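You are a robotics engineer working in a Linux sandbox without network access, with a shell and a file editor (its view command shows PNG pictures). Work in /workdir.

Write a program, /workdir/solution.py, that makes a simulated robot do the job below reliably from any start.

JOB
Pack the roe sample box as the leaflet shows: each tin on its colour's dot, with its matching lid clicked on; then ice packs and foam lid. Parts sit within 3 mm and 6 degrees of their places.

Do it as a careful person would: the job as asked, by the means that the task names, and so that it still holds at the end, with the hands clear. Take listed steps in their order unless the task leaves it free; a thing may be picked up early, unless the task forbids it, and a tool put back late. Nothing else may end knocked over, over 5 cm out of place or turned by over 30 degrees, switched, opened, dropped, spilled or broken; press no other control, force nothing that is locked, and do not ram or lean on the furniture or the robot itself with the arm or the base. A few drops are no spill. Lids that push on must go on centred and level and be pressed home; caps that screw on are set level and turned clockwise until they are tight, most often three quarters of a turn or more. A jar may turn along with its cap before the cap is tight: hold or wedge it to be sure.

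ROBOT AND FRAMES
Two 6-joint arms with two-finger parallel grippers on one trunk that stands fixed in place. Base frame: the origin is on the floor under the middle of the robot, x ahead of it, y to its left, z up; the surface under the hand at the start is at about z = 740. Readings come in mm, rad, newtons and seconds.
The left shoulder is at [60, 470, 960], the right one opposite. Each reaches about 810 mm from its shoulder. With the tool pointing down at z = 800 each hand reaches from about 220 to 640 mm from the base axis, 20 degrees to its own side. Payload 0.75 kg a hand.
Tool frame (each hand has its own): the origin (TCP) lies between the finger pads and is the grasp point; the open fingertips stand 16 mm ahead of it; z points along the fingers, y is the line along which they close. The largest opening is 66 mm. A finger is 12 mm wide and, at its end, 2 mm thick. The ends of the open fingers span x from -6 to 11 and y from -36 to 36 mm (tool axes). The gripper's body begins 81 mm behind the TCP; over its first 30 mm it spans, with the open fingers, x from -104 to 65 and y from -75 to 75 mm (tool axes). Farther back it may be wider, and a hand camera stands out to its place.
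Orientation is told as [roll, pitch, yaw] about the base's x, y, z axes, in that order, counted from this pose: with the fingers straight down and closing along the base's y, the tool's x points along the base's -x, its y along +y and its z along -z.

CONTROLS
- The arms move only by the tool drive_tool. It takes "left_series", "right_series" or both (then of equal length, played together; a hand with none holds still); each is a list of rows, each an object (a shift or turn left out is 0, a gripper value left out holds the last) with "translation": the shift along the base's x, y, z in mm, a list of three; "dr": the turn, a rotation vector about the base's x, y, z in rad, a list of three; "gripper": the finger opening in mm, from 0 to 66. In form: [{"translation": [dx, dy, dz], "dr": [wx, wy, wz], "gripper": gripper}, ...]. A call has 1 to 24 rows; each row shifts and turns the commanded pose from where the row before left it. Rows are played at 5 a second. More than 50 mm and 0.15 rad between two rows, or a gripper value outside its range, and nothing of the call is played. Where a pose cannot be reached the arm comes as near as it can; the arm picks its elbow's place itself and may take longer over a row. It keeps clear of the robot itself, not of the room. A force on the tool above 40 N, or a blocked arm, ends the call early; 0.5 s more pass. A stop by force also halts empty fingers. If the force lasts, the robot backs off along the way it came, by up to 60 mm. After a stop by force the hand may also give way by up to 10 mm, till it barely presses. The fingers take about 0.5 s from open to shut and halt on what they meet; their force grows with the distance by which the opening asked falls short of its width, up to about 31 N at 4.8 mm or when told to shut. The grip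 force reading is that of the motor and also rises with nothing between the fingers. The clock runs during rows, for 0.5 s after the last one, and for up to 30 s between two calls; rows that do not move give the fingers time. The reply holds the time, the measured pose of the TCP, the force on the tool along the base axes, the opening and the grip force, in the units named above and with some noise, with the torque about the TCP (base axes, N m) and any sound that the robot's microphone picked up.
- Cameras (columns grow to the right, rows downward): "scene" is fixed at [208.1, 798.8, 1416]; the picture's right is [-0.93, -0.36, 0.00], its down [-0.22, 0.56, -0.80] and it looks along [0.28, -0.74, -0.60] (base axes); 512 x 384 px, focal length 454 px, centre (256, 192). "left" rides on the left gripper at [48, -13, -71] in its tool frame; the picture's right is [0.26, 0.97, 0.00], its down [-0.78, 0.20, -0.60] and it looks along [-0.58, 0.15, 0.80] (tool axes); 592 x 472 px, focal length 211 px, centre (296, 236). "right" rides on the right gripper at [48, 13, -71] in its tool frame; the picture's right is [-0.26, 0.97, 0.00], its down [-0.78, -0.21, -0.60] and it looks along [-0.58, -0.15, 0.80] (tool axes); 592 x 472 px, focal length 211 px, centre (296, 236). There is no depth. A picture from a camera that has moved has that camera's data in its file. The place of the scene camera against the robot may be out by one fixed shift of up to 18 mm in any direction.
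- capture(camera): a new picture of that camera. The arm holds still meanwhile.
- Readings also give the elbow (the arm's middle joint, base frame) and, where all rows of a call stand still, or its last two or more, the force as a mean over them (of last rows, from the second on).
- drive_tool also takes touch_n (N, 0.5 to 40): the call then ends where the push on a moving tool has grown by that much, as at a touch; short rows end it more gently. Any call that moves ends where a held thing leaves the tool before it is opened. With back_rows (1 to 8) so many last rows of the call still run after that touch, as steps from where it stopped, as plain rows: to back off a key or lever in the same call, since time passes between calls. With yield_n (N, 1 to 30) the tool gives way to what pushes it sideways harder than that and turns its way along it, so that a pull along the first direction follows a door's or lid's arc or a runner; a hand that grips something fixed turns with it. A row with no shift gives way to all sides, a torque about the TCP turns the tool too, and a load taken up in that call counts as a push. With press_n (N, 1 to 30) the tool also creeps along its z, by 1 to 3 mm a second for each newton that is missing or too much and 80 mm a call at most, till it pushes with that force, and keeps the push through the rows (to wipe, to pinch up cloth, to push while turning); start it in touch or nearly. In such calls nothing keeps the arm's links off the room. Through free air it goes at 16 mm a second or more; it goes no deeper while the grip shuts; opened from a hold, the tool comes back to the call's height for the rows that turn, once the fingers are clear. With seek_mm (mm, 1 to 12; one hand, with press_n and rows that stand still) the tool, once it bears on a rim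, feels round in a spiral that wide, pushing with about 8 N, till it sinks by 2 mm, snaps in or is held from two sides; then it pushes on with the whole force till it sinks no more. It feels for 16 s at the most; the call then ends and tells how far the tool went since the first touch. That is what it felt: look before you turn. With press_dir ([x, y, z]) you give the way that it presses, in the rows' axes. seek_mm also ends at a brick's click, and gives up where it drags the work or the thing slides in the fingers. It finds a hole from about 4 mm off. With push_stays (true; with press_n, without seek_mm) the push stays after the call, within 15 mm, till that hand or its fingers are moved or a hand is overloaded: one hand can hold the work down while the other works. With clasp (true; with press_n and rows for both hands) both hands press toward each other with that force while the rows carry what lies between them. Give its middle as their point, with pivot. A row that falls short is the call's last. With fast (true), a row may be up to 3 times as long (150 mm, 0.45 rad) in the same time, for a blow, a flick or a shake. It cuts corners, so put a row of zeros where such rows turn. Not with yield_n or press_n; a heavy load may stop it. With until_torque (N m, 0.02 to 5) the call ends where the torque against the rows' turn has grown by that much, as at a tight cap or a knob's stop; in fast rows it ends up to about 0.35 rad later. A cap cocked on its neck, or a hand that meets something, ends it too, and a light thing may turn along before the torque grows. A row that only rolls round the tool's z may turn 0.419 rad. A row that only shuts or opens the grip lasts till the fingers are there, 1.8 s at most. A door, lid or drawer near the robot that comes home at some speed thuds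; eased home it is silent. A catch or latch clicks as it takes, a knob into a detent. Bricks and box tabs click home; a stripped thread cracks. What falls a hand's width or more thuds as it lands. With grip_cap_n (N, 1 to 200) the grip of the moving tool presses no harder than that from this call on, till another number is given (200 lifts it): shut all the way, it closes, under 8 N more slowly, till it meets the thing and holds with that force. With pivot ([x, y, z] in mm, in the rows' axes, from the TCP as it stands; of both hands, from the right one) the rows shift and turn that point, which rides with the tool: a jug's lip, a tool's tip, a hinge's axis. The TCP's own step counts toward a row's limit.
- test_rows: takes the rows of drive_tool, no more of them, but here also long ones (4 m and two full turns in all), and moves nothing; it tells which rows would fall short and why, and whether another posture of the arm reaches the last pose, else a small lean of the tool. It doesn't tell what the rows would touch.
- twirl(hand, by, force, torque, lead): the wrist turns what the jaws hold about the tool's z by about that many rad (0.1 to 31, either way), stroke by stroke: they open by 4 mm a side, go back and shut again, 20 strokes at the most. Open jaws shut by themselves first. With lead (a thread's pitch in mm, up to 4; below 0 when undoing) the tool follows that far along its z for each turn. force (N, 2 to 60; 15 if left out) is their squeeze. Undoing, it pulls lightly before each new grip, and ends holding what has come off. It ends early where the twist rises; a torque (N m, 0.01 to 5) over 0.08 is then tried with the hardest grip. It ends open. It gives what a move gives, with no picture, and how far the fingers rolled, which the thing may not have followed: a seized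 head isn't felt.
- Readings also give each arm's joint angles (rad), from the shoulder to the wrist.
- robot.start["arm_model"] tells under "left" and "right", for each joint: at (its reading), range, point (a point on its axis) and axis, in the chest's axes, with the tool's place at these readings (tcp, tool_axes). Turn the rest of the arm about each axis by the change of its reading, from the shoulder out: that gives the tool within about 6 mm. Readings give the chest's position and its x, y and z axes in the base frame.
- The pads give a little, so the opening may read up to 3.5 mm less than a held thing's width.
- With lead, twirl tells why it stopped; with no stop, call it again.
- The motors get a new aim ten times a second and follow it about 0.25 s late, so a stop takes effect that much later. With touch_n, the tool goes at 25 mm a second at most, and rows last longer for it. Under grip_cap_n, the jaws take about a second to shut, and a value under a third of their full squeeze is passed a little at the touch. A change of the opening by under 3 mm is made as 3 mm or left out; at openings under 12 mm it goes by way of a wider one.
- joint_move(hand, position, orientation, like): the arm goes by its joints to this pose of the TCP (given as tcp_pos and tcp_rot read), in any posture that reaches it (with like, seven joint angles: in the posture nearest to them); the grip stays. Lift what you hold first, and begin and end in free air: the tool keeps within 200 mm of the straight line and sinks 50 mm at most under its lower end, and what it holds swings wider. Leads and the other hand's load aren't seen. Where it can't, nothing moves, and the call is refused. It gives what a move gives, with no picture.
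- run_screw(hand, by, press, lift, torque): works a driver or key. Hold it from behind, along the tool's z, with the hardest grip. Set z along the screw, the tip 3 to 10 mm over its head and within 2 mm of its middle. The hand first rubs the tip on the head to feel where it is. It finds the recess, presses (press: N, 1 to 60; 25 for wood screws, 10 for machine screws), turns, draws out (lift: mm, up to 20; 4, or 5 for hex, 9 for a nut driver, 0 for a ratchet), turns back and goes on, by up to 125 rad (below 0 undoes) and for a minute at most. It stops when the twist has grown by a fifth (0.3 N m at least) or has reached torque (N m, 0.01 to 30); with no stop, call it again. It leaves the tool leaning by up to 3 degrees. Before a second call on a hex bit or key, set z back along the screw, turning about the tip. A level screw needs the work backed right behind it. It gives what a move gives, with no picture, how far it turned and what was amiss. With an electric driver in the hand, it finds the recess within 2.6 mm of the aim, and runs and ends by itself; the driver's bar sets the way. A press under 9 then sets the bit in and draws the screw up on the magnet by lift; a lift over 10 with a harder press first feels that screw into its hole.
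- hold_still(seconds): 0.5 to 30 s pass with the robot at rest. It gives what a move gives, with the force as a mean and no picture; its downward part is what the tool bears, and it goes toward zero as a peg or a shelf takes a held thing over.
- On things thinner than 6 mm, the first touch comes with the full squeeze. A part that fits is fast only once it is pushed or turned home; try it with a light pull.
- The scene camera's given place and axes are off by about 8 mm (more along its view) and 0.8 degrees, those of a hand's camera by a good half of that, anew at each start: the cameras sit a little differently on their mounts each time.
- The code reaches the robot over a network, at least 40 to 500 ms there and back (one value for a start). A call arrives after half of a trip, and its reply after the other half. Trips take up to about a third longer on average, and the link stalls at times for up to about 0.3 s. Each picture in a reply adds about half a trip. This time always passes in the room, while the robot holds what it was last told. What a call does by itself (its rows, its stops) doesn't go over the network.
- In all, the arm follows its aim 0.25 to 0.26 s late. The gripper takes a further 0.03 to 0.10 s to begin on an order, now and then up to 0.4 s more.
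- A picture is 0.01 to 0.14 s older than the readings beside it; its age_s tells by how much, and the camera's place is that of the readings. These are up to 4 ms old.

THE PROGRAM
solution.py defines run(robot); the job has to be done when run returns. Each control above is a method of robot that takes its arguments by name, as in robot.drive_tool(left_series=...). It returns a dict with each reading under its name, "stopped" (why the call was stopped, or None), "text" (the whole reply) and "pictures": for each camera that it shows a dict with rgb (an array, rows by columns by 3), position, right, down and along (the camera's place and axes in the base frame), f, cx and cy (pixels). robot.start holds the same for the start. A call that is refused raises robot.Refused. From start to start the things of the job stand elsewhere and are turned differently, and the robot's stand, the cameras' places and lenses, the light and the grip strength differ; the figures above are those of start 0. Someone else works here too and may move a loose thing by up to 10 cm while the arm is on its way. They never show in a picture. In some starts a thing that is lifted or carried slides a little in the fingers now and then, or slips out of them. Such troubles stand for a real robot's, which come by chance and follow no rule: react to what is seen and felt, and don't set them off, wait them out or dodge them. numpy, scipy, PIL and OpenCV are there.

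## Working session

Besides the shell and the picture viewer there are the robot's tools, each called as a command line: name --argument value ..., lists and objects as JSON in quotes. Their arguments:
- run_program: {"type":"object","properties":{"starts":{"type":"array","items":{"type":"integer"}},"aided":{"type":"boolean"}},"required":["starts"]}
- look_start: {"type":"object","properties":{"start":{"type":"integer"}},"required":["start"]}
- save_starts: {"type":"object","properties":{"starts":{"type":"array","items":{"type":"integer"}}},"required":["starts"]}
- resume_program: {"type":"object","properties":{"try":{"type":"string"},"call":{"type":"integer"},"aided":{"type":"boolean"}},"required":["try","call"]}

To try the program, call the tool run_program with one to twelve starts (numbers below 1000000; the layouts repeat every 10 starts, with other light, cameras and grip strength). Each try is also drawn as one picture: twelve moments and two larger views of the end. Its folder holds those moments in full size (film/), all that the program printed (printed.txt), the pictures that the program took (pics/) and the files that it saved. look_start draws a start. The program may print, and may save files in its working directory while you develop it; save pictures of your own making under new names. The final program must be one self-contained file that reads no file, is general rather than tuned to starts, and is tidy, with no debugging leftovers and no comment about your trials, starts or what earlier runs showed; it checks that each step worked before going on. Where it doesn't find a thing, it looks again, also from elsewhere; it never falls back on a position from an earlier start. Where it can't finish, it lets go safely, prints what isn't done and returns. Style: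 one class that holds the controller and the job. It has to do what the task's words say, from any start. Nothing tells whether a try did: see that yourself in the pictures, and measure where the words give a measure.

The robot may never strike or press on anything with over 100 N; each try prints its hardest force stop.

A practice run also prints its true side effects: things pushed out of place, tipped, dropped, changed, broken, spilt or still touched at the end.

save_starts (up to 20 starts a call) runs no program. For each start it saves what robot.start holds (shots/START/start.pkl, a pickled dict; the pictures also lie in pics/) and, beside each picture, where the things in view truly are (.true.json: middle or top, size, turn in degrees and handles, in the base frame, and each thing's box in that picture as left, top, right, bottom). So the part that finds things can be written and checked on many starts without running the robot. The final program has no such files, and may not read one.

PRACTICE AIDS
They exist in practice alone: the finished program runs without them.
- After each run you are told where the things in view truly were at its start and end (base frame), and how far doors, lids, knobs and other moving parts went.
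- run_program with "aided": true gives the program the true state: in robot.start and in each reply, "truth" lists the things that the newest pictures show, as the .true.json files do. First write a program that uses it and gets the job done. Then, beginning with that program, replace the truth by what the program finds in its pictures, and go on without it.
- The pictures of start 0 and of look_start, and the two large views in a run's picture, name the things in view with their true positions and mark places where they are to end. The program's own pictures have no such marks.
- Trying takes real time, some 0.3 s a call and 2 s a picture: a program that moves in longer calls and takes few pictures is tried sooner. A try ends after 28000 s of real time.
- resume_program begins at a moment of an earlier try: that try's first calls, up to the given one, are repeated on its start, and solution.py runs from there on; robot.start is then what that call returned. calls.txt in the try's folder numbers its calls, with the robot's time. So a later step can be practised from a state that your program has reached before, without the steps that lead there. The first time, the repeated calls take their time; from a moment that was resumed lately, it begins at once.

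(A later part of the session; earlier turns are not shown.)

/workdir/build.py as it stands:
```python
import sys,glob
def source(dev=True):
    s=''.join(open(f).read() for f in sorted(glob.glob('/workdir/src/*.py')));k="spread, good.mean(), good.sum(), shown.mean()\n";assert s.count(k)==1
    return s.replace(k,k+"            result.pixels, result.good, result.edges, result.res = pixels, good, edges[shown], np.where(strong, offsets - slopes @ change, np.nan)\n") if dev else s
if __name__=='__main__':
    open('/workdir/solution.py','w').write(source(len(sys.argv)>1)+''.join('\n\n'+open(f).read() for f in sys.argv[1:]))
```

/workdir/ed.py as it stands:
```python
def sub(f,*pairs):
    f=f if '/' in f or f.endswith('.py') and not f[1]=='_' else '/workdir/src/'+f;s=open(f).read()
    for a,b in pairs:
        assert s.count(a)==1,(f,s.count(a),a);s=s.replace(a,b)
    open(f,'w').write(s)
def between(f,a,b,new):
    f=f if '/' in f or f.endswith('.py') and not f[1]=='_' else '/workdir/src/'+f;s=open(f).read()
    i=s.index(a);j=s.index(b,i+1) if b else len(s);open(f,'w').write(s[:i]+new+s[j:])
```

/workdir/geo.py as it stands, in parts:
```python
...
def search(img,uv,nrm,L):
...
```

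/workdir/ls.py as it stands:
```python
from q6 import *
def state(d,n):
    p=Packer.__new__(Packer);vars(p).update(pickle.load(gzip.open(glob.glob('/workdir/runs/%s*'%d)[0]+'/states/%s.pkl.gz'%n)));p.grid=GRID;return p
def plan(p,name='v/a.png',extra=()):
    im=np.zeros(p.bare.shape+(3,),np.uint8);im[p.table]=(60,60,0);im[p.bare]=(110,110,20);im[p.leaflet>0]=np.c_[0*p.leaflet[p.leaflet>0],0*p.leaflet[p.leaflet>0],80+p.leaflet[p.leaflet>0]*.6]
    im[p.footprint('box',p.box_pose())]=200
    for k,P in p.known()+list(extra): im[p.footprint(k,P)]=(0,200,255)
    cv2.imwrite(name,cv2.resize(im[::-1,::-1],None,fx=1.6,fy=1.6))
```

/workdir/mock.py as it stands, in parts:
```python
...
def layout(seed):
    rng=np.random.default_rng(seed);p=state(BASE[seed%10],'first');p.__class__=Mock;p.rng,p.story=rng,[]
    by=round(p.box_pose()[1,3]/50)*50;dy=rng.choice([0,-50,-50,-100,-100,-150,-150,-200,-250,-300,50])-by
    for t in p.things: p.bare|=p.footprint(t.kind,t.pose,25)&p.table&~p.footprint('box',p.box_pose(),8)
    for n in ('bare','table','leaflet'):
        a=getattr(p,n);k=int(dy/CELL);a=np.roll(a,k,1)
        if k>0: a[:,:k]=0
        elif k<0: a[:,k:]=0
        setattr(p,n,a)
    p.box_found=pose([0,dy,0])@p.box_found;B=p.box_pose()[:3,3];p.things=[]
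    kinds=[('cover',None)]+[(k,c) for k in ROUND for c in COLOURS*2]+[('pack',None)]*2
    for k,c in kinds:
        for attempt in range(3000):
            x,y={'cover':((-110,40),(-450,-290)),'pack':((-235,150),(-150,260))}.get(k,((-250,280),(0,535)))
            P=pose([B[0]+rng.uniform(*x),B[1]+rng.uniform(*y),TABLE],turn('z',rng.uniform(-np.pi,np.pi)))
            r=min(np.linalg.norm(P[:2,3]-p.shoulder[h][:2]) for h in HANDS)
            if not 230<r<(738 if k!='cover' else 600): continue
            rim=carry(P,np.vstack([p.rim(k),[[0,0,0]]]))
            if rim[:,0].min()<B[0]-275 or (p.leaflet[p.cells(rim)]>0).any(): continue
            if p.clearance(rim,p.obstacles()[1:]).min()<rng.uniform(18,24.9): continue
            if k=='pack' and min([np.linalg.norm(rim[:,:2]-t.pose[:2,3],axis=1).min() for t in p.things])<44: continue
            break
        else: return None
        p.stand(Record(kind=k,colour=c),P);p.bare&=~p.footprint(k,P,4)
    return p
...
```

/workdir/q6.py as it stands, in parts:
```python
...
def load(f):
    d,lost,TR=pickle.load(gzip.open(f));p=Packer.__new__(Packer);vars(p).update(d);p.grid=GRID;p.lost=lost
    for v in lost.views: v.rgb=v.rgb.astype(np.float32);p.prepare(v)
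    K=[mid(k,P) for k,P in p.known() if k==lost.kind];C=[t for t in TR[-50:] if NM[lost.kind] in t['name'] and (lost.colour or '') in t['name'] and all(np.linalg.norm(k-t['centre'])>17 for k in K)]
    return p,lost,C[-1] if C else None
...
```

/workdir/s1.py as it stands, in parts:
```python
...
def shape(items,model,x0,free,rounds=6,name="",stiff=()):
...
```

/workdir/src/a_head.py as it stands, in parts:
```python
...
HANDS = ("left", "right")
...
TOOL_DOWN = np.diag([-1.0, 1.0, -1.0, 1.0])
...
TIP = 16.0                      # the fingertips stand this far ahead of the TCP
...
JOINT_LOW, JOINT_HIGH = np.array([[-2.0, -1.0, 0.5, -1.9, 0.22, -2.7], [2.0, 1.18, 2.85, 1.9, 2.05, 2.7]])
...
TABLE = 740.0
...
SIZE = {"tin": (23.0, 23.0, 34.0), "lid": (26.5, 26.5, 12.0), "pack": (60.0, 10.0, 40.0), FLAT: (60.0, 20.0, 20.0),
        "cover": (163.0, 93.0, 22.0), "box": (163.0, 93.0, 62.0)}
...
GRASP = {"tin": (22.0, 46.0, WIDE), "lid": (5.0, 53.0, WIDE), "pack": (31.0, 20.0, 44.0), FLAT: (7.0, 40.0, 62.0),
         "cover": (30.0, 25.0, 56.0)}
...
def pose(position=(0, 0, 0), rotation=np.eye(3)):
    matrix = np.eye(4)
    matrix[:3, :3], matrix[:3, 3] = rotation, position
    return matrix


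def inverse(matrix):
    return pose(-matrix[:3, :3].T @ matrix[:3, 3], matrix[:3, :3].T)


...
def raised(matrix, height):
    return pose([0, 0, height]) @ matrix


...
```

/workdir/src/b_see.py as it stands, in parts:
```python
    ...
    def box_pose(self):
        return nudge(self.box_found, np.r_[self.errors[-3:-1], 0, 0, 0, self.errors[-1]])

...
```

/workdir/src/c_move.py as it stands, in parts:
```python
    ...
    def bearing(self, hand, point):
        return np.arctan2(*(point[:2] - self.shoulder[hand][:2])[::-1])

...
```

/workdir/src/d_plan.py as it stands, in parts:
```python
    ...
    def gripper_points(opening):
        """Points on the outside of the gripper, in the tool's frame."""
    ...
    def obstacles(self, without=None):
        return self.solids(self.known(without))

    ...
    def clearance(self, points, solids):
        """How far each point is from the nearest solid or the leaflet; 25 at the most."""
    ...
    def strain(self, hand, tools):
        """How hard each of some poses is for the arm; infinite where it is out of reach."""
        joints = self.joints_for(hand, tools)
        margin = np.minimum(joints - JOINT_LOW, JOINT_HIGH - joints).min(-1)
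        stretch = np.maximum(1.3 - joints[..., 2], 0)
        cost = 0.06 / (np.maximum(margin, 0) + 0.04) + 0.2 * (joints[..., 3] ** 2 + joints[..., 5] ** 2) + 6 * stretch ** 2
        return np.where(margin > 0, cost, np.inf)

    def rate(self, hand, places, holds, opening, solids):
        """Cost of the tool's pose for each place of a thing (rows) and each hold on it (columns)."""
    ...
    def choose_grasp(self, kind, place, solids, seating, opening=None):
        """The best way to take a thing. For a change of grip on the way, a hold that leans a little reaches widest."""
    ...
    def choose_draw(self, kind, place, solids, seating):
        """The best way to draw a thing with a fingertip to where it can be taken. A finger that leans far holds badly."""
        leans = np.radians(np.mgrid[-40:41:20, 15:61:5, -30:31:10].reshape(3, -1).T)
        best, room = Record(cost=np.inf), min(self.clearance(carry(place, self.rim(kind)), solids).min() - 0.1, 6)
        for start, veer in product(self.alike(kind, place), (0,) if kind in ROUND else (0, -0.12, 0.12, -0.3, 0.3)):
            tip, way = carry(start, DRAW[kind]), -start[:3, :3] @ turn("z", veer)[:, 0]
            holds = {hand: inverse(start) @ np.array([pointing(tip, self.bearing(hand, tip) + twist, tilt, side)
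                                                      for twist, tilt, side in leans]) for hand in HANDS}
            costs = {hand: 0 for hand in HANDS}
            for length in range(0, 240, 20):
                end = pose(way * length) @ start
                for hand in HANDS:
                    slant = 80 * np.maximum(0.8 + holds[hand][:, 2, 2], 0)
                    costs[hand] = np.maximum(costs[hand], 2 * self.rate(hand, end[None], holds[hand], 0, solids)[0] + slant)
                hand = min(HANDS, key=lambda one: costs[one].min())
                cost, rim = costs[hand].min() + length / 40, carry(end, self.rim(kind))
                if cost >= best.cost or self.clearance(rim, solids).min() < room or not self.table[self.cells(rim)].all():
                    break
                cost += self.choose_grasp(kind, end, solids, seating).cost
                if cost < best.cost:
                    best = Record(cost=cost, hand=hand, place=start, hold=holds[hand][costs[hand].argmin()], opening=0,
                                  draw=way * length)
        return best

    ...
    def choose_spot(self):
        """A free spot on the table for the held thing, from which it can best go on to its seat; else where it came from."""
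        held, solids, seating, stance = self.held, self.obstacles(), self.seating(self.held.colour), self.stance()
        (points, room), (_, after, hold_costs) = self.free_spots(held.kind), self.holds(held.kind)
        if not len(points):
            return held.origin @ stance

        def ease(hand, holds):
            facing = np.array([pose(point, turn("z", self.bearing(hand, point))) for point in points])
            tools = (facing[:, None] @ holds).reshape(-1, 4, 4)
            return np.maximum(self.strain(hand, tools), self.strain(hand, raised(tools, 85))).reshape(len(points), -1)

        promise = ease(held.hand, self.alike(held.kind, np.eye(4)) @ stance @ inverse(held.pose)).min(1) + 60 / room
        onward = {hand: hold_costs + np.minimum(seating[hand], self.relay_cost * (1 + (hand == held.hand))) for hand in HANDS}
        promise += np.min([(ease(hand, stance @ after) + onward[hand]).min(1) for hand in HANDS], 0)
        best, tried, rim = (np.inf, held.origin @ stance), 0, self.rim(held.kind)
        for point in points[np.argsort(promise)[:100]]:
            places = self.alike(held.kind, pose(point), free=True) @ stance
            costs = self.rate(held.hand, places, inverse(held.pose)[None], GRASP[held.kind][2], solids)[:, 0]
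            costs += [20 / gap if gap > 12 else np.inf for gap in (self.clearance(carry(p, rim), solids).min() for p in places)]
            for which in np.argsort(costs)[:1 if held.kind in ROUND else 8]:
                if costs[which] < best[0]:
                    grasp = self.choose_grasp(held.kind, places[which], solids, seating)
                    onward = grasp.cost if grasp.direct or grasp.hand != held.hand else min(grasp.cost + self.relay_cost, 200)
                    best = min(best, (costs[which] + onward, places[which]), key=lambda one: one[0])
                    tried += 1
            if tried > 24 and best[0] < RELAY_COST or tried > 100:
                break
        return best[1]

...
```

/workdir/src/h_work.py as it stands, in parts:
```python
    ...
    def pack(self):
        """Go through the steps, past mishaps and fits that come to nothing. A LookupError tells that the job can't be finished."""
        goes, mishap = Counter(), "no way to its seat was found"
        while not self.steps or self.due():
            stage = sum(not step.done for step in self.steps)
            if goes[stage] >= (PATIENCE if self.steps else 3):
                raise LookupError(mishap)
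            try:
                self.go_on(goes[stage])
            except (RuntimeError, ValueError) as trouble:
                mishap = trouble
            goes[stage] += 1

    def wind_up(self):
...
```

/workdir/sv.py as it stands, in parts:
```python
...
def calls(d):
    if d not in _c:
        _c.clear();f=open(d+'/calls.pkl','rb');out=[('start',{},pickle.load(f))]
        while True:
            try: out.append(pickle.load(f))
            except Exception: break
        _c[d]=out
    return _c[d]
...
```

```bash
cd /workdir && export OMP_NUM_THREADS=1 && cat > /tmp/e.py <<'E'
from mock import *
S=pickle.load(open('runs/049_start92/calls.pkl','rb'))
print(S['arm_model']['left']['range'])
import re
for l in open('/tmp/mock1.txt'):
    if 'FAIL none' not in l: continue
    b=np.array(list(map(float,re.search(r'box \[(.*?)\]',l).group(1).split())))
    for k,xy in eval(re.search(r"reach (\[.*\]) box",l).group(1)):
        a=b+xy;print(l.split()[0],k,xy,'abs',a,'r left %.0f right %.0f'%(np.linalg.norm(a-[60,470]),np.linalg.norm(a-[60,-470])))
E
PYTHONPATH=/workdir:$PYTHONPATH python3 /tmp/e.py; cat src/g_lost.py | head -130
```

```text
[[-3.05433, 3.05433], [-1.81514, 1.22173], [0.0, 0.0], [0.03491, 3.10669], [-3.05433, 3.05433], [-1.8326, 2.19911], [-3.05433, 3.05433]]
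7 lid [148.0, 13.0] abs [647.  56.] r left 718 right 788
8 lid [142.0, 166.0] abs [642. -29.] r left 767 right 730
10 lid [176.0, 136.0] abs [ 666. -115.] r left 842 right 702
10 lid [143.0, 235.0] abs [633. -16.] r left 751 right 731
14 tin [150.0, 88.0] abs [645.  41.] r left 725 right 777
18 lid [149.0, 182.0] abs [ 649. -113.] r left 829 right 689
22 tin [104.0, 221.0] abs [647. -27.] r left 769 right 735
25 lid [158.0, 44.0] abs [693. -98.] r left 850 right 734
29 lid [153.0, 90.0] abs [698. 138.] r left 719 right 881
32 lid [179.0, 152.0] abs [ 722. -146.] r left 904 right 737
40 lid [241.0, 313.0] abs [731. 162.] r left 738 right 922
46 tin [160.0, 36.0] abs [ 705. -116.] r left 871 right 736
52 lid [186.0, 135.0] abs [729. 187.] r left 726 right 938
57 tin [148.0, 38.0] abs [647.  31.] r left 733 right 772
58 lid [156.0, 74.0] abs [656. -71.] r left 805 right 717
59 tin [146.0, 153.0] abs [691. -99.] r left 850 right 732
60 lid [280.0, 328.0] abs [770. 277.] r left 736 right 1031
62 lid [247.0, 462.0] abs [790. 364.] r left 738 right 1108
68 tin [150.0, 110.0] abs [650. -35.] r left 777 right 733
73 lid [173.0, 167.0] abs [ 664. -134.] r left 854 right 691
77 tin [150.0, 41.0] abs [649.  34.] r left 733 right 775
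80 lid [156.0, 231.0] abs [646. -70.] r left 797 right 710
84 tin [150.0, 148.0] abs [645. -49.] r left 782 right 721
86 tin [164.0, 146.0] abs [709. 194.] r left 705 right 928
88 lid [257.0, 373.0] abs [757. 228.] r left 738 right 986

    # ------------------------------------------------------------------ what was dropped

    def likeness(self, view, lost):
        """For each pixel, how much it speaks for a lost thing being there (-1 to 1).

        A tin's metal may look like anything, so what counts most is what shows on the box or where the table was bare.
        """
        table, blues, pale = view.masks
        red, green, blue = cv2.split(cv2.GaussianBlur(view.rgb, (0, 0), 0.7) + 4)
        warm, dark = blue < 0.7 * red, (green < 0.4 * np.percentile(green, 97)) & (red > 0.8 * green)
        metal = warm | (green > 245) | ~table & ~blues & (view.boxed == 0)
        like = {"tin": metal | dark & (lost.colour == "black"), "lid": dark if lost.colour == "black" else warm,
                "pack": blues, FLAT: blues, "cover": pale}[lost.kind]
        known = self.cover_up(view, self.known() + [("box", self.box_pose())] * (lost.kind == "cover"), 1)
        pixels = np.dstack(np.indices(known.shape)[::-1]).reshape(-1, 2)
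        rays = np.c_[(pixels - view.centre) / view.f, np.ones(len(pixels))] @ view.camera[:3, :3].T
        ground = view.camera[:3, 3] + rays * (TABLE - view.camera[2, 3]) / np.minimum(rays[:, 2:], -0.01)
        familiar = (self.bare & self.table)[self.cells(ground)].reshape(known.shape) | (view.boxed > 0)
        signs = np.where(like, np.where(familiar, 1 - 0.6 * known, 0.1), -1) * (1 - view.hidden)
        return cv2.GaussianBlur(signs.astype(np.float32), (0, 0), 1.5)

    def possible(self, kind, middles, axes):
        """In which of some poses a thing can lie: over the table, not too high, and not where one of its kind is known."""
        half = np.array(SIZE[kind]) * [1, 1, 0.5]
        sideways = np.hypot(*(axes[:, 2, :2] * half[:2]).T) if kind in ROUND else abs(axes[:, 2, :2]) @ half[:2]
        low = middles[:, 2] - sideways - abs(axes[:, 2, 2]) * half[2] - TABLE
        gaps = self.clearance(middles, self.solids([thing for thing in self.known() if kind.startswith(thing[0])]))
        table = (cv2.dilate(self.table.astype(np.uint8), np.ones((25, 25))) > 0) & (self.leaflet == 0)
        return (low > -10) & (low < 72) & (gaps > 1) & table[self.cells(middles)]

    def scour(self, lost):
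        """Look over the whole table. Gives the point outside the box at which most speaks for a lost thing."""
        signs, weights = np.zeros(self.bare.shape), np.ones(self.bare.shape)
        for view in [view for hand in HANDS for view in self.sweep(hand, 0)]:
            self.aim_view(view)
            self.prepare(view)
            shown = self.below(view, 1.0) * self.from_above(view, view.boxed == 0, TABLE + 12)
            signs += shown * (self.from_above(view, self.likeness(view, lost), TABLE + 12) + 1)
            weights += shown
        score = cv2.filter2D(signs / weights, -1, self.disc(0, 20)) * self.bare * self.table
        return self.grid[np.unravel_index(score.argmax(), score.shape)] + [0, 0, TABLE]

    def guess_lost(self, lost, centre, count=32000, kept=75):
        """Poses round a point that fit a lost thing's colour in all pictures: many are tried at random, and the best improved."""
        half, chance = np.array(SIZE[lost.kind]) * [1, 1, 0.5], np.random.default_rng(len(lost.views))
        hull = (self.hull(lost.kind) - [0, 0, half[2]])[::1 if lost.kind in ROUND else 3]
        points = np.vstack([hull * (1 - 2 / half), hull * 0.4, hull * (1 + 6 / half)])
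        weights = np.repeat([1.0, 0.5, -0.8], len(hull)) / len(hull)
        signs = [self.likeness(view, lost) for view in lost.views]

        def score(middles, axes):
            cloud = points @ np.swapaxes(axes, 1, 2) + middles[:, None]
            total = sum(self.sample(sign, self.project(view, cloud)) @ weights for view, sign in zip(lost.views, signs))
            return np.where(self.possible(lost.kind, middles, axes), total, -np.inf)

        def leaders(middles, scores, number):
            chosen = []
            for k in np.argsort(-scores)[:20 * number]:
                if len(chosen) < number and (np.linalg.norm(middles[chosen] - middles[k], axis=1) < 35).sum() < number / 3:
                    chosen.append(k)
            return chosen

        stray, spin, most = STRAY[lost.kind]
        middles = centre + chance.normal(size=(count, 3)) * stray * chance.choice([0.25, 0.5, 1.0], (count, 1))
        middles[:, 2] = TABLE + half[2] + chance.uniform(0, 64, count)
        toward, leans = chance.uniform(0, 2 * np.pi, count), most * np.clip(chance.uniform(-0.6, 1.2, count), 0, 1)
        headings = heading(lost.pose) + spin * chance.normal(size=count)
        axes = Rotation.from_euler("ZYZ", np.c_[toward, leans, headings - toward]).as_matrix()
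        best = leaders(middles, score(middles, axes), 3 * kept)
        middles, axes = middles[best], axes[best]
        for size in (12, 8, 6, 4, 3, 2):
            steps = chance.normal(size=(len(best) * 40, 6)) * size * np.r_[1, 1, 1.5, [0.3 / half[0]] * 3]
            steps[::40] = 0
            turns = Rotation.from_rotvec(steps[:, 3:]).as_matrix()
            tried = (np.repeat(middles, 40, 0) + steps[:, :3], turns @ np.repeat(axes, 40, 0))
            scores = score(*tried).reshape(-1, 40)
            middles, axes = (part[40 * np.arange(len(best)) + scores.argmax(1)] for part in tried)
        return [pose(middles[k], axes[k]) @ pose([0, 0, -half[2]]) for k in leaders(middles, scores.max(1), kept)]

    def lay(self, kind, place):
        """How a thing that has nothing to lean on rests on the table: on the side that is most nearly down. Else None."""
        half, up = np.array(SIZE[kind]) * [1, 1, 0.5], place[2, :3]
        hull = carry(place, self.hull(kind))
        if self.clearance(hull, self.obstacles()).min() < 6:
            return None
        rest = max(up * (np.array([[1, 1, 0], [0, 0, 1]]) if kind in ROUND else np.eye(3)), key=np.linalg.norm)
        rest /= np.linalg.norm(rest)
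        axes = place[:3, :3] @ Rotation.from_quat([*np.cross(rest, up), 1 + rest @ up]).as_matrix()
        return pose([*hull.mean(0)[:2], TABLE + np.linalg.norm(rest * half)], axes) @ pose([0, 0, -half[2]])

    def sight_free(self, view, kind, guess, search):
        """Fit a thing that may lie in any way, within about so many mm of a guess."""
        sizes, lying = search * np.r_[1, 1, 1, [1 / SIZE[kind][0]] * 3], self.lay(kind, guess)
        if lying is not None:
            guess, sizes[2:5] = lying, (2.5, 0.012, 0.012)
        prior = np.diag(sizes ** 2)
        span = np.clip(search / self.range_to(view, guess) * view.f / 100, 3, 16)
        fit = max((self.fit(view, kind, guess, prior, reaches, hidden=view.hidden)
                   for reaches in ((round(span), round(span * 0.6) + 1, 2, 1.5), (2, 1.5))), key=lambda one: one.count)
        fit.sound = fit.share > 0.45 and fit.shown > 0.3
        fit.pose = raised(fit.pose, max(TABLE - 2 - carry(fit.pose, self.hull(kind))[:, 2].min(), 0))
        return fit

    def upside_down(self, views, place):
        """Whether a tin lies the other way up than in a pose, as told by the grain of its roe; None if no end shows."""
        x, y = np.meshgrid(*[np.arange(-12.0, 12.1)] * 2)
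        best, wrong = 1.3e-3, None
        for view in views:
            for top, way in ((True, place), (False, place @ FLIP)):
                pixels = self.project(view, carry(way, np.dstack([x, y, 0 * x + SIZE["tin"][2]])))
                eye = carry(inverse(way), view.camera[:3, 3]) - [0, 0, SIZE["tin"][2]]
                if eye[2] / (eye @ eye) > best and not self.sample(view.hidden, pixels, 1).any():
                    patch = np.log(self.sample(view.rgb.sum(2), pixels) + 30)
                    fine = cv2.GaussianBlur(patch, (0, 0), 0.7) - cv2.GaussianBlur(patch, (0, 0), 1.5)
                    best, wrong = eye[2] / (eye @ eye), (np.median(abs(fine[3:-3, 3:-3])) > 0.011) != top
        return wrong

    def settle(self, lost, place):
        """Fit a guess to the nearest pictures that show it. Gives by how many more edges fit than don't, and the pose."""
        middle = pose([0, 0, SIZE[lost.kind][2] / 2])
        views = [view for view in lost.views if lost.kind == "cover"
                 or not self.sample(view.hidden, self.project(view, (place @ middle)[None, :3, 3]), 1).any()]
        views, merits = sorted(views, key=lambda view: self.range_to(view, place))[:4], [0]
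        for view, search in [(view, 8) for view in views[:3]] + [(view, 2.5) for view in views[::-1]]:
            fit = self.sight_free(view, lost.kind, place, search)
            place = fit.pose if fit.sound else place
            merits.append(fit.count * (2 - 1 / max(fit.share, 0.3)))
        possible = self.possible(lost.kind, (place @ middle)[None, :3, 3], place[None, :3, :3])[0]
        return sum(merits[-len(views):]) if possible else 0, place
```

```bash
cd /workdir && export OMP_NUM_THREADS=1 && cat > /tmp/e.py <<'E'
from mock import *
import re,mock,ls,q6,t5
def job(l):
    seed=int(l.split()[0]);p=layout(seed);out=[]
    for k,xy in eval(re.search(r"reach (\[.*\]) box",l).group(1)):
        a=p.box_pose()[:2,3]+xy;P=pose([*a,TABLE]);hand=min(HANDS,key=lambda h:np.linalg.norm(a-p.shoulder[h][:2]));r=np.linalg.norm(a-p.shoulder[hand][:2])
        if k=='lid': p.things=[]
        else: p.things=[t for t in p.things if t.kind!='tin']
        for s in p.steps: s.found=s.seat if s.kind=='tin' and k=='lid' else None
        solids=p.obstacles();b=p.bearing(hand,a);res=[]
        G=np.radians(np.mgrid[-60:61:10,15:66:2.5,-165:166:15].reshape(3,-1).T)
        R=Rotation.from_euler('ZYZ',np.c_[b+G[:,0],-G[:,1],G[:,2]]).as_matrix()@TOOL_DOWN[:3,:3]
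        tips=np.array([[x,y,TIP] for x in(-4.8,4.8) for y in(-2.4,2.4)]);W=np.einsum('nij,kj->nki',R,tips);low=W[np.arange(len(R)),W[...,2].argmin(1)]
        for name,inset,hi in (('mid',0,1.18),('near',18,1.18),('near+',18,1.21)):
            t5.JOINT_HIGH[1]=hi
            tip=np.r_[a-inset*np.array([np.cos(b),np.sin(b)]),TABLE+SIZE[k][2]]
            T=np.tile(np.eye(4),(len(R),1,1));T[:,:3,:3]=R;T[:,:3,3]=tip-low
            ok=np.isfinite(p.strain(hand,T));pts=np.einsum('nij,kj->nki',R[ok],p.gripper_points(0))+T[ok,None,:3,3]
            if not ok.any(): res.append(name+' none');continue
            g=np.minimum(p.clearance(pts.reshape(-1,3),solids).reshape(pts.shape[:2]).min(1),pts[...,2].min(1)-TABLE+5);A=np.degrees(G[ok]);s=name
            for lo,h2 in ((0,31),(31,106),(106,170)):
                m=(abs(A[:,2])>=lo)&(abs(A[:,2])<h2)
                s+=' %4.0f'%g[m].max() if m.any() else '    -'
            res.append(s+' %s'%A[g.argmax()].round())
        t5.JOINT_HIGH[1]=1.18
        out.append('%2d %s %s r%.0f | '%(seed,k,xy,r)+' | '.join(res))
    return '\n'.join(out)
from multiprocessing import Pool
for s in Pool(2).imap(job,[l for l in open('/tmp/mock1.txt') if 'FAIL none' in l]): print(s)
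E
PYTHONPATH=/workdir:$PYTHONPATH python3 /tmp/e.py
```

```text
 7 lid [148.0, 13.0] r718 | mid   -3   -2   -2 [-10.  42.  45.] | near   -2   -3   -3 [-10.  35.  30.] | near+   -1   -1   -3 [-10.  32.  30.]
 8 lid [142.0, 166.0] r730 | mid   -5   -5   -6 [ 0. 50. 30.] | near   -4   -3   -4 [-10.  42.  45.] | near+   -4   -2   -3 [ -20.   40. -105.]
10 lid [176.0, 136.0] r702 | mid   -1    4    3 [ 20.  38. 105.] | near    4    6   11 [ 10.  28. 135.] | near+    6   12   11 [ 30.  32. 105.]
10 lid [143.0, 235.0] r731 | mid   -4   -1   -1 [  10.   53. -120.] | near   -1   -1   -0 [ -10.   40. -120.] | near+    1    2    1 [ -10.   38. -105.]
14 tin [150.0, 88.0] r725 | mid    6    8    8 [  0.  40. -60.] | near    9   10   10 [ -30.   42. -165.] | near+   10   10   11 [ -30.   40. -165.]
18 lid [149.0, 182.0] r688 | mid    3    4    5 [ 10.  30. 135.] | near    5    7    5 [ 20.  25. -45.] | near+    6    7    6 [ 20.  25. -45.]
22 tin [104.0, 221.0] r735 | mid    3    5   10 [   0.   48. -135.] | near   10   12   11 [ -20.   42. -105.] | near+   12   13   16 [ -10.   38. -135.]
25 lid [158.0, 44.0] r734 | mid   -7   -8  -11 [ 0. 50. 15.] | near   -4   -4   -4 [-20.  45. -30.] | near+   -3   -1   -4 [ 20.  42. -45.]
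29 lid [153.0, 90.0] r719 | mid   -3   -3   -2 [-10.  42. 150.] | near   -3   -2   -3 [-20.  38.  60.] | near+   -1   -0   -1 [-20.  35.  60.]
32 lid [179.0, 152.0] r737 | mid   -7  -10   -9 [ 10.  55. -15.] | near   -4   -3   -5 [  0.  40. 105.] | near+   -3   -3   -4 [10. 40. 90.]
40 lid [241.0, 313.0] r738 | mid none | near   17   17   17 [-20.  48. -75.] | near+   17   17   17 [-20.  42.  90.]
46 tin [160.0, 36.0] r735 | mid    2    3    4 [-10.  48. 165.] | near    8    8    8 [ 10.  40. -30.] | near+   10    8    8 [ 10.  38. -30.]
52 lid [186.0, 135.0] r726 | mid   -2    4   -1 [-20.  53. -75.] | near   12   13   13 [ -30.   53. -135.] | near+   13   16   14 [-30.  45. -75.]
57 tin [148.0, 38.0] r733 | mid    4    3    3 [10. 45.  0.] | near    7    4    5 [-20.  40.  30.] | near+    7    6    7 [   0.   35. -150.]
58 lid [156.0, 74.0] r717 | mid   -4   -1   -1 [  0.  40. 150.] | near   -0   -1   -1 [ 0. 32.  0.] | near+   -0   -1   -0 [-10.  32.   0.]
59 tin [146.0, 153.0] r733 | mid    3    3    2 [ 0. 45.  0.] | near    5    3    3 [ 10.  38. -30.] | near+    5    5    5 [  0.  35. -30.]
60 lid [280.0, 328.0] r736 | mid   17   17    8 [-10.  55. -30.] | near   17   17   17 [-20.  45. -75.] | near+   17   17   17 [ -20.   42. -165.]
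62 lid [247.0, 462.0] r737 | mid    -    8    - [-10.  55. -90.] | near   17   17   17 [-20.  45.  90.] | near+   17   17   17 [-20.  42. -75.]
68 tin [150.0, 110.0] r733 | mid    2    4    5 [-10.  48. 165.] | near    7    7    7 [ 10.  38. -30.] | near+    8    8    7 [ 20.  40. -45.]
73 lid [173.0, 167.0] r691 | mid    4    7    7 [ 20.  32. 120.] | near    9    8   13 [ 10.  25. 135.] | near+   12   11   14 [  0.  22. 150.]
77 tin [150.0, 41.0] r733 | mid    5    3    5 [10. 45.  0.] | near    6    5    5 [-10.  38.  15.] | near+    7    7    7 [  0.  35. -15.]
80 lid [156.0, 231.0] r709 | mid    9   10    6 [-10.  38.  75.] | near   12   12    7 [ -10.   30. -105.] | near+   15   17    7 [-40.  42. -75.]
84 tin [150.0, 148.0] r721 | mid    9    8   10 [  0.  40. 150.] | near   11   11   11 [ 20.  35. -45.] | near+   11   11   11 [ 20.  35. -45.]
86 tin [164.0, 146.0] r705 | mid   25   25   25 [ -30.   42. -150.] | near   25   25   25 [-40.  42.   0.] | near+   25   25   25 [-40.  38. -30.]
88 lid [257.0, 373.0] r737 | mid    -    8    - [-10.  55.  90.] | near   17   17   17 [-20.  45.  90.] | near+   17   17   17 [-20.  42. -75.]
```

```bash
cd /workdir && export OMP_NUM_THREADS=1 && cat > /tmp/e.py <<'E'
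from ed import *
sub('d_plan.py',('''        """The best way to draw a thing with a fingertip to where it can be taken. A finger that leans far holds badly."""
''','''        """The best way to draw a thing with a fingertip to where it can be taken, or else nearer to an arm.

        A finger that leans far holds badly.
        """
        def remoteness(where):
            return min(np.linalg.norm(where[:2, 3] - self.shoulder[one][:2]) for one in HANDS)

'''),('''                cost += self.choose_grasp(kind, end, solids, seating).cost
''','''                gain = remoteness(place) - remoteness(end)
                cost += min(self.choose_grasp(kind, end, solids, seating).cost, 400 - gain if gain > 8 else np.inf)
'''))
E
PYTHONPATH=/workdir:$PYTHONPATH python3 /tmp/e.py && time python3 mock.py s 10 14 18 22 46 52 57 59 68 73 77 80 84 86 | sed 's/|[TLPC][oby]\?[lr][0-9]*\/[0-9]\{1,2\} \(sd \|! \)*|/|/g;s/|[TLPC][oby]\?[lr][0-9]*\/[0-9]\{1,2\} \(sd \|! \)*|/|/g;s/|[TLPC][oby]\?[lr][0-9]*\/[0-9]\{1,2\} \(sd \|! \)*|/|/g' | cut -c1-330
```

```text
10 FAIL none was found within reach [('lid', [176.0, 136.0]), ('lid', [143.0, 235.0])] box [ 490. -251.] 14s |Tbr0/1 |Lbr0/2 SURVEY SURVEY
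14 FAIL none was found within reach [('tin', [150.0, 88.0])] box [495. -47.] 6s |Tyr15/2 SURVEY SURVEY
18 FAIL none was found within reach [('lid', [149.0, 182.0])] box [ 500. -295.] 12s |Tyr0/1 |Lor0/2 SURVEY SURVEY
22 FAIL none was found within reach [('tin', [104.0, 221.0])] box [ 543. -248.] 5s |Tyr0/1 SURVEY SURVEY
46 FAIL none was found within reach [('tin', [160.0, 36.0])] box [ 545. -152.] 10s |Tol25/13 sd |Tor30/3 SURVEY SURVEY
52 FAIL none was found within reach [('lid', [186.0, 135.0])] box [543.  52.] 3s |Lbl15/3 |Lyl40/5 SURVEY SURVEY
57 FAIL none was found within reach [('tin', [148.0, 38.0])] box [499.  -7.] 5s |Tyr15/2 SURVEY SURVEY
59 FAIL none was found within reach [('tin', [146.0, 153.0])] box [ 545. -252.] 4s |Tyr35/7 SURVEY SURVEY
68 FAIL none was found within reach [('tin', [150.0, 110.0])] box [ 500. -145.] 10s |Tyr0/1 ! SURVEY SURVEY
73 FAIL none was found within reach [('lid', [173.0, 167.0])] box [ 491. -301.] 9s |Lor0/2 |Lyr0/2 SURVEY SURVEY
77 FAIL none was found within reach [('tin', [150.0, 41.0])] box [499.  -7.] 5s |Tyr10/2 SURVEY SURVEY
80 ok box [ 490. -301.] 16s |Lbr0/2 |Lyr40/394 DRAW20 |Lyr35/388 DRAW20 |Lyr27/13 DRAW39 |Cr10/2
84 FAIL none was found within reach [('tin', [150.0, 148.0])] box [ 495. -197.] 15s |Tor38/18 DRAW20 |Tor40/29 DRAW20 |Tor45/11 !way |Tor41/411 !way SURVEY SURVEY
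86 ok box [545.  48.] 13s |Tyl38/27 DRAW40 |Tyl33/26 DRAW20 |Tyl36/20 DRAW20 |Tyl38/379 !way |Pl15/3 |Cr50/9
real	1m13.914s
user	2m14.194s
sys	0m0.191s
```

```bash
cd /workdir && export OMP_NUM_THREADS=1 && grep -n "choose_draw" src/*.py | cut -c1-160; grep " ok " /tmp/mock1.txt | grep -o "^[0-9]* \|box \[[^]]*\]\|\(|[^|]*\(back\|!way\|DRAW[0-9]*\) *\)\+|[^|]*" | tr '\n' ' ' | sed 's/\([0-9]\+\)  box/\n\1 box/g' | grep "back\|way\|DRAW" | cut -c1-220; sed -n '/def retrieve/,$p' src/g_lost.py
```

```text
src/d_plan.py:136:    def choose_draw(self, kind, place, solids, seating):
src/f_job.py:25:            for choose in (self.choose_grasp, self.choose_draw):
src/g_lost.py:203:        return self.choose_draw(FLAT, lost.pose, self.obstacles(), seating) if drawable else grasp
12 box [ 543. -148.] |Tyr41/22 DRAW60 |Tyr35/6  
17 box [ 499. -257.] |Lbl51/27 DRAW179 |Lbr30/3  
21 box [ 495. -103.] |Lbl35/12 back |Lyl20/25 sd  
28 box [ 500. -195.] |Lbl40/19 back |Lbl40/31 sd  |Lyr28/25 !way |Lyr31/21 DRAW80 |Lyr20/7  
33 box [ 491. -301.] |Lbr35/16 DRAW99 |Lbr25/3  
36 box [ 545. -102.] |Pr32/27 DRAW140 |Pr30/17 sd  
39 box [545.  48.] |Cr50/10 back |Cr50/10 
41 box [ 495. -203.] |Pr36/23 DRAW220 |Pr20/9 !  
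43 box [ 491. -151.] |Tbr36/17 DRAW20 |Tbr30/7  
49 box [545.  -2.] |Lyl35/11 back |Lyl35/11  
54 box [495. -97.] |Pl35/20 DRAW159 |Pl26/13  
61 box [ 495. -103.] |Lbl50/10 back |Lbl50/10  
63 box [ 491. -151.] |Lbl30/14 back |Lbl30/26 sd  
64 box [ 495. -147.] |Lbr27/14 DRAW80 |Lbr20/4  
65 box [535. -42.] |Lol50/10 back |Lol45/6  
66 box [545.  48.] |Lyl35/10 !way |Lyl15/14 sd  |Lol50/30 DRAW20 |Lol48/23 !way |Lol50/11  
70 box [ 490. -201.] |Tor35/16 DRAW20 |Tor35/7  
71 box [495.  47.] |Pl36/24 DRAW180 |Pl25/15 sd  
75 box [ 535. -192.] |Pl36/12 DRAW79 |Pr30/9  
78 box [ 500. -245.] |Lor27/18 DRAW140 |Lor20/4  
82 box [ 543. -198.] |Tbr36/18 DRAW40 |Tbr35/7  
85 box [ 535. -192.] |Lol30/14 back |Lol30/27 sd  |Pr36/23 DRAW220 |Pr26/14  
89 box [ 545. -302.] |Lyr36/17 DRAW100 |Lyr25/3  
    def retrieve(self):
        """Find the lost thing and take it again; one that stands on the table is only listed. If unsure, look again."""
        lost = self.lost
        height, least, afar = SEARCHES[lost.misses]
        centre = self.scour(lost) if afar else lost.pose[:3, 3]
        lost.views += self.look_round(centre, height + 70 * (lost.kind == "cover"))
        merit, place, kind = self.spot_lost(lost, centre)
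        if merit > SEARCHES[-1][1]:
            lost.pose, lost.kind = place, kind
        if merit > least and kind != FLAT and carry(place, self.rim(kind))[:, 2].max() < TABLE + 7:
            self.stand(lost, place)
            self.lost = None
            for view in lost.views:
                self.take_stock(view)
        elif merit > least and (grasp := self.choose_fallen(lost)).cost < np.inf:
            self.take_fallen(lost, grasp)
        elif lost.misses + 1 < len(SEARCHES):
            lost.misses += 1
        elif merit > least:
            raise LookupError("it fell where it can't be taken")
        else:
            self.lost = None

    def choose_fallen(self, lost):
        """How to take a thing as it lies; where room is short, with the fingers less wide, or after drawing it clear."""
        seating, (_, width, opening) = self.seating(lost.colour), GRASP[lost.kind]
        if lost.kind == FLAT:
            seating = dict.fromkeys(HANDS, 0 * self.holds(FLAT)[2])
        for wide in (opening, width + 8):
            grasp = self.choose_grasp(lost.kind, lost.pose, self.obstacles(), seating, wide)
            if grasp.cost < np.inf:
                return grasp
        drawable = lost.kind == FLAT and lean(lost.pose) < 0.1
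        return self.choose_draw(FLAT, lost.pose, self.obstacles(), seating) if drawable else grasp

    def take_fallen(self, lost, grasp):
        """Take a fallen thing, or draw it to where it can be taken."""
        self.approach(grasp, lost, self.sight_fallen)
        view, lost.misses = lost.views.pop(), 0
        if grasp.draw is not None:
            return self.draw(grasp.hand, lost, grasp.hold, grasp.draw)
        self.take(grasp.hand, lost, grasp.hold, grasp.opening)
        self.lost = None
        if lost.kind == FLAT:
            self.held.kind, self.held.pose = "pack", self.held.pose @ self.unflatten(view, lost.pose)

    def turn_over(self):
        """Lean an overturned thing as near to upright as the hand can, close above a free spot, and let it topple."""
        held, hold = self.held, pointing([0, 0, 45], 0, 1.25)
        points, room = self.free_spots(held.kind)
        places = np.array([self.alike(held.kind, pose(point)) for point in points[::3]]).reshape(-1, 4, 4)
        costs = np.repeat(200 / room[::3], 24) + np.linalg.norm(places[:, :3, 3] - self.shoulder[held.hand], axis=1) / 80
        if len(places):
            costs += self.rate(held.hand, places, hold[None], WIDE, self.obstacles())[:, 0]
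        if not np.isfinite(costs).any():
            raise LookupError("there is no room to turn it over")
        self.travel(held.hand, places[costs.argmin()] @ hold)
        self.lose(held, self.let_go(WIDE))
```

```bash
cd /workdir && export OMP_NUM_THREADS=1 && cat > /tmp/e.py <<'E'
from ed import *
sub('d_plan.py',('''        """A free spot on the table for the held thing, from which it can best go on to its seat; else where it came from."""
''','''        """A free spot on the table for the held thing, from which it can best go on to its seat; else where it came from.

        Fingertips that reach a little below the thing are no hindrance: they meet the table first, as when it was taken.
        """
'''),('''costs = self.rate(held.hand, places, inverse(held.pose)[None], GRASP[held.kind][2], solids)[:, 0]''','''costs = self.rate(held.hand, raised(places, 4), inverse(held.pose)[None], GRASP[held.kind][2], solids)[:, 0]'''))
E
PYTHONPATH=/workdir:$PYTHONPATH python3 /tmp/e.py; sed -i 's/(738 if k/(732 if k/; s/-250,-300,50\]/-250,-300,0]/' mock.py; timeout 570 python3 mock.py 100 190 > /tmp/mock2.txt; wc -l < /tmp/mock2.txt; grep FAIL /tmp/mock2.txt | sed 's/s |.*\(.\{50\}\)$/s ...\1/;s/none was found within reach/none/' | cut -c1-170;  grep " ok " /tmp/mock2.txt | grep -o "^[0-9]* \|box \[[^]]*\]\|\(|[^|]*\(back\|!way\) *\)\+|[^|]*" | tr '\n' ' ' | sed 's/\([0-9]\+\)  box/\n\1 box/g' | grep "back\|way" | cut -c1-200
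```

```text
84
106 FAIL none [('lid', [142.0, 14.0])] box [ 545. -152.] 15s ...14 sd |Lbr10/2 |Lol35/17 sd |Lor30/3 SURVEY SURVEY
110 FAIL none [('lid', [146.0, 107.0])] box [ 490. -151.] 16s ... sd |Lbr15/2 ! |Lbl25/13 sd |Lbr10/2 SURVEY SURVEY
130 FAIL none [('lid', [167.0, 111.0])] box [ 490. -201.] 17s ...13 sd |Lor5/2 |Lbl40/18 sd |Lbr5/2 ! SURVEY SURVEY
145 FAIL none [('lid', [152.0, 42.0])] box [ 535. -142.] 15s .../13 sd |Lyr5/2 |Lbl40/19 sd |Lbr25/2 SURVEY SURVEY
150 FAIL none [('lid', [157.0, 89.0])] box [ 490. -151.] 17s .../13 sd |Lyr5/2 |Lbl45/19 sd |Lbr15/2 SURVEY SURVEY
164 FAIL none [('lid', [174.0, 36.0])] box [ 495. -147.] 19s ...14 sd |Lbr15/2 |Lol50/22 sd |Lor10/2 SURVEY SURVEY
167 FAIL none [('lid', [146.0, 199.0])] box [ 499. -257.] 13s ...5/13 sd |Lbr5/2 |Lyl35/16 sd |Lyr0/2 SURVEY SURVEY
170 FAIL none [('lid', [156.0, 214.0])] box [ 490. -251.] 14s ...13 sd |Lyr5/2 ! |Lol45/20 sd |Lor0/2 SURVEY SURVEY
173 FAIL none [('lid', [194.0, 195.0])] box [ 491. -301.] 10s ...13 sd |Lyr10/2 |Lol30/14 sd |Lor10/2 SURVEY SURVEY
177 FAIL none [('lid', [186.0, 114.0])] box [ 499. -207.] 16s ...3 sd |Lbr5/2 ! |Lbl25/14 sd |Lbr10/2 SURVEY SURVEY
183 FAIL none [('lid', [150.0, 79.0])] box [491.  -1.] 4s ...Lyr15/2 |Lol35/3 |Lbl20/4 ! |Lyl40/6 SURVEY SURVEY
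115 box [ 535. -142.] |Lbl50/22 !way |Lbl48/33 DRAW99  
122 box [ 543. -298.] |Tyr50/8 !way |Tol20/13 sd  
172 box [543. -98.] |Tbr45/9 !way |Tbr50/9  
```

```bash
cd /workdir && cat > /tmp/e.py <<'E'
from ed import *
sub('h_work.py',('''                mishap = trouble
''','''                mishap = trouble
                print(f"Trying again at step {len(self.steps) - stage + 1}: {mishap}")
'''))
E
PYTHONPATH=/workdir:$PYTHONPATH python3 /tmp/e.py; python3 build.py && cp solution.py keep/solution_final_b.py && cp -r src keep/src_052 && awk 'length>132{print FNR": "length}' solution.py; diff keep/solution_final_a.py solution.py
```

```text
1080,1081c1080,1084
<     def rate_seat(self, hand, step, holds):
<         """The poses in which a thing can take its seat, and the cost of each of them with each hold."""
---
>     def rate_seat(self, hand, step, holds, leeway=0.0):
>         """The poses in which a thing can take its seat, and the cost of each of them with each hold.
> 
>         With leeway, each finger counts as that much slimmer.
>         """
1083c1086
<         return places, self.rate(hand, places, holds, step.opening, self.obstacles())
---
>         return places, self.rate(hand, places, holds, step.opening - 2 * leeway, self.obstacles())
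1106c1109,1115
<         """The best way to draw a thing with a fingertip to where it can be taken. A finger that leans far holds badly."""
---
>         """The best way to draw a thing with a fingertip to where it can be taken, or else nearer to an arm.
> 
>         A finger that leans far holds badly.
>         """
>         def remoteness(where):
>             return min(np.linalg.norm(where[:2, 3] - self.shoulder[one][:2]) for one in HANDS)
> 
1123c1132,1133
<                 cost += self.choose_grasp(kind, end, solids, seating).cost
---
>                 gain = remoteness(place) - remoteness(end)
>                 cost += min(self.choose_grasp(kind, end, solids, seating).cost, 400 - gain if gain > 8 else np.inf)
1148c1158,1161
<         """A free spot on the table for the held thing, from which it can best go on to its seat; else where it came from."""
---
>         """A free spot on the table for the held thing, from which it can best go on to its seat; else where it came from.
> 
>         Fingertips that reach a little below the thing are no hindrance: they meet the table first, as when it was taken.
>         """
1165c1178
<             costs = self.rate(held.hand, places, inverse(held.pose)[None], GRASP[held.kind][2], solids)[:, 0]
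---
>             costs = self.rate(held.hand, raised(places, 4), inverse(held.pose)[None], GRASP[held.kind][2], solids)[:, 0]
1518c1531,1534
<         """Seat the held thing and let go of it, or set it down for a new grip."""
---
>         """Seat the held thing and let go of it, or set it down for a new grip.
> 
>         An ice pack may sit a little deeper in the fingers than planned, for the wall beside its slot is rounded.
>         """
1522c1538
<                 places, costs = self.rate_seat(held.hand, step, inverse(held.pose)[None])
---
>                 places, costs = self.rate_seat(held.hand, step, inverse(held.pose)[None], leeway=1.0 * (held.kind == "pack"))
1824a1841
>                 print(f"Trying again at step {len(self.steps) - stage + 1}: {mishap}")
```

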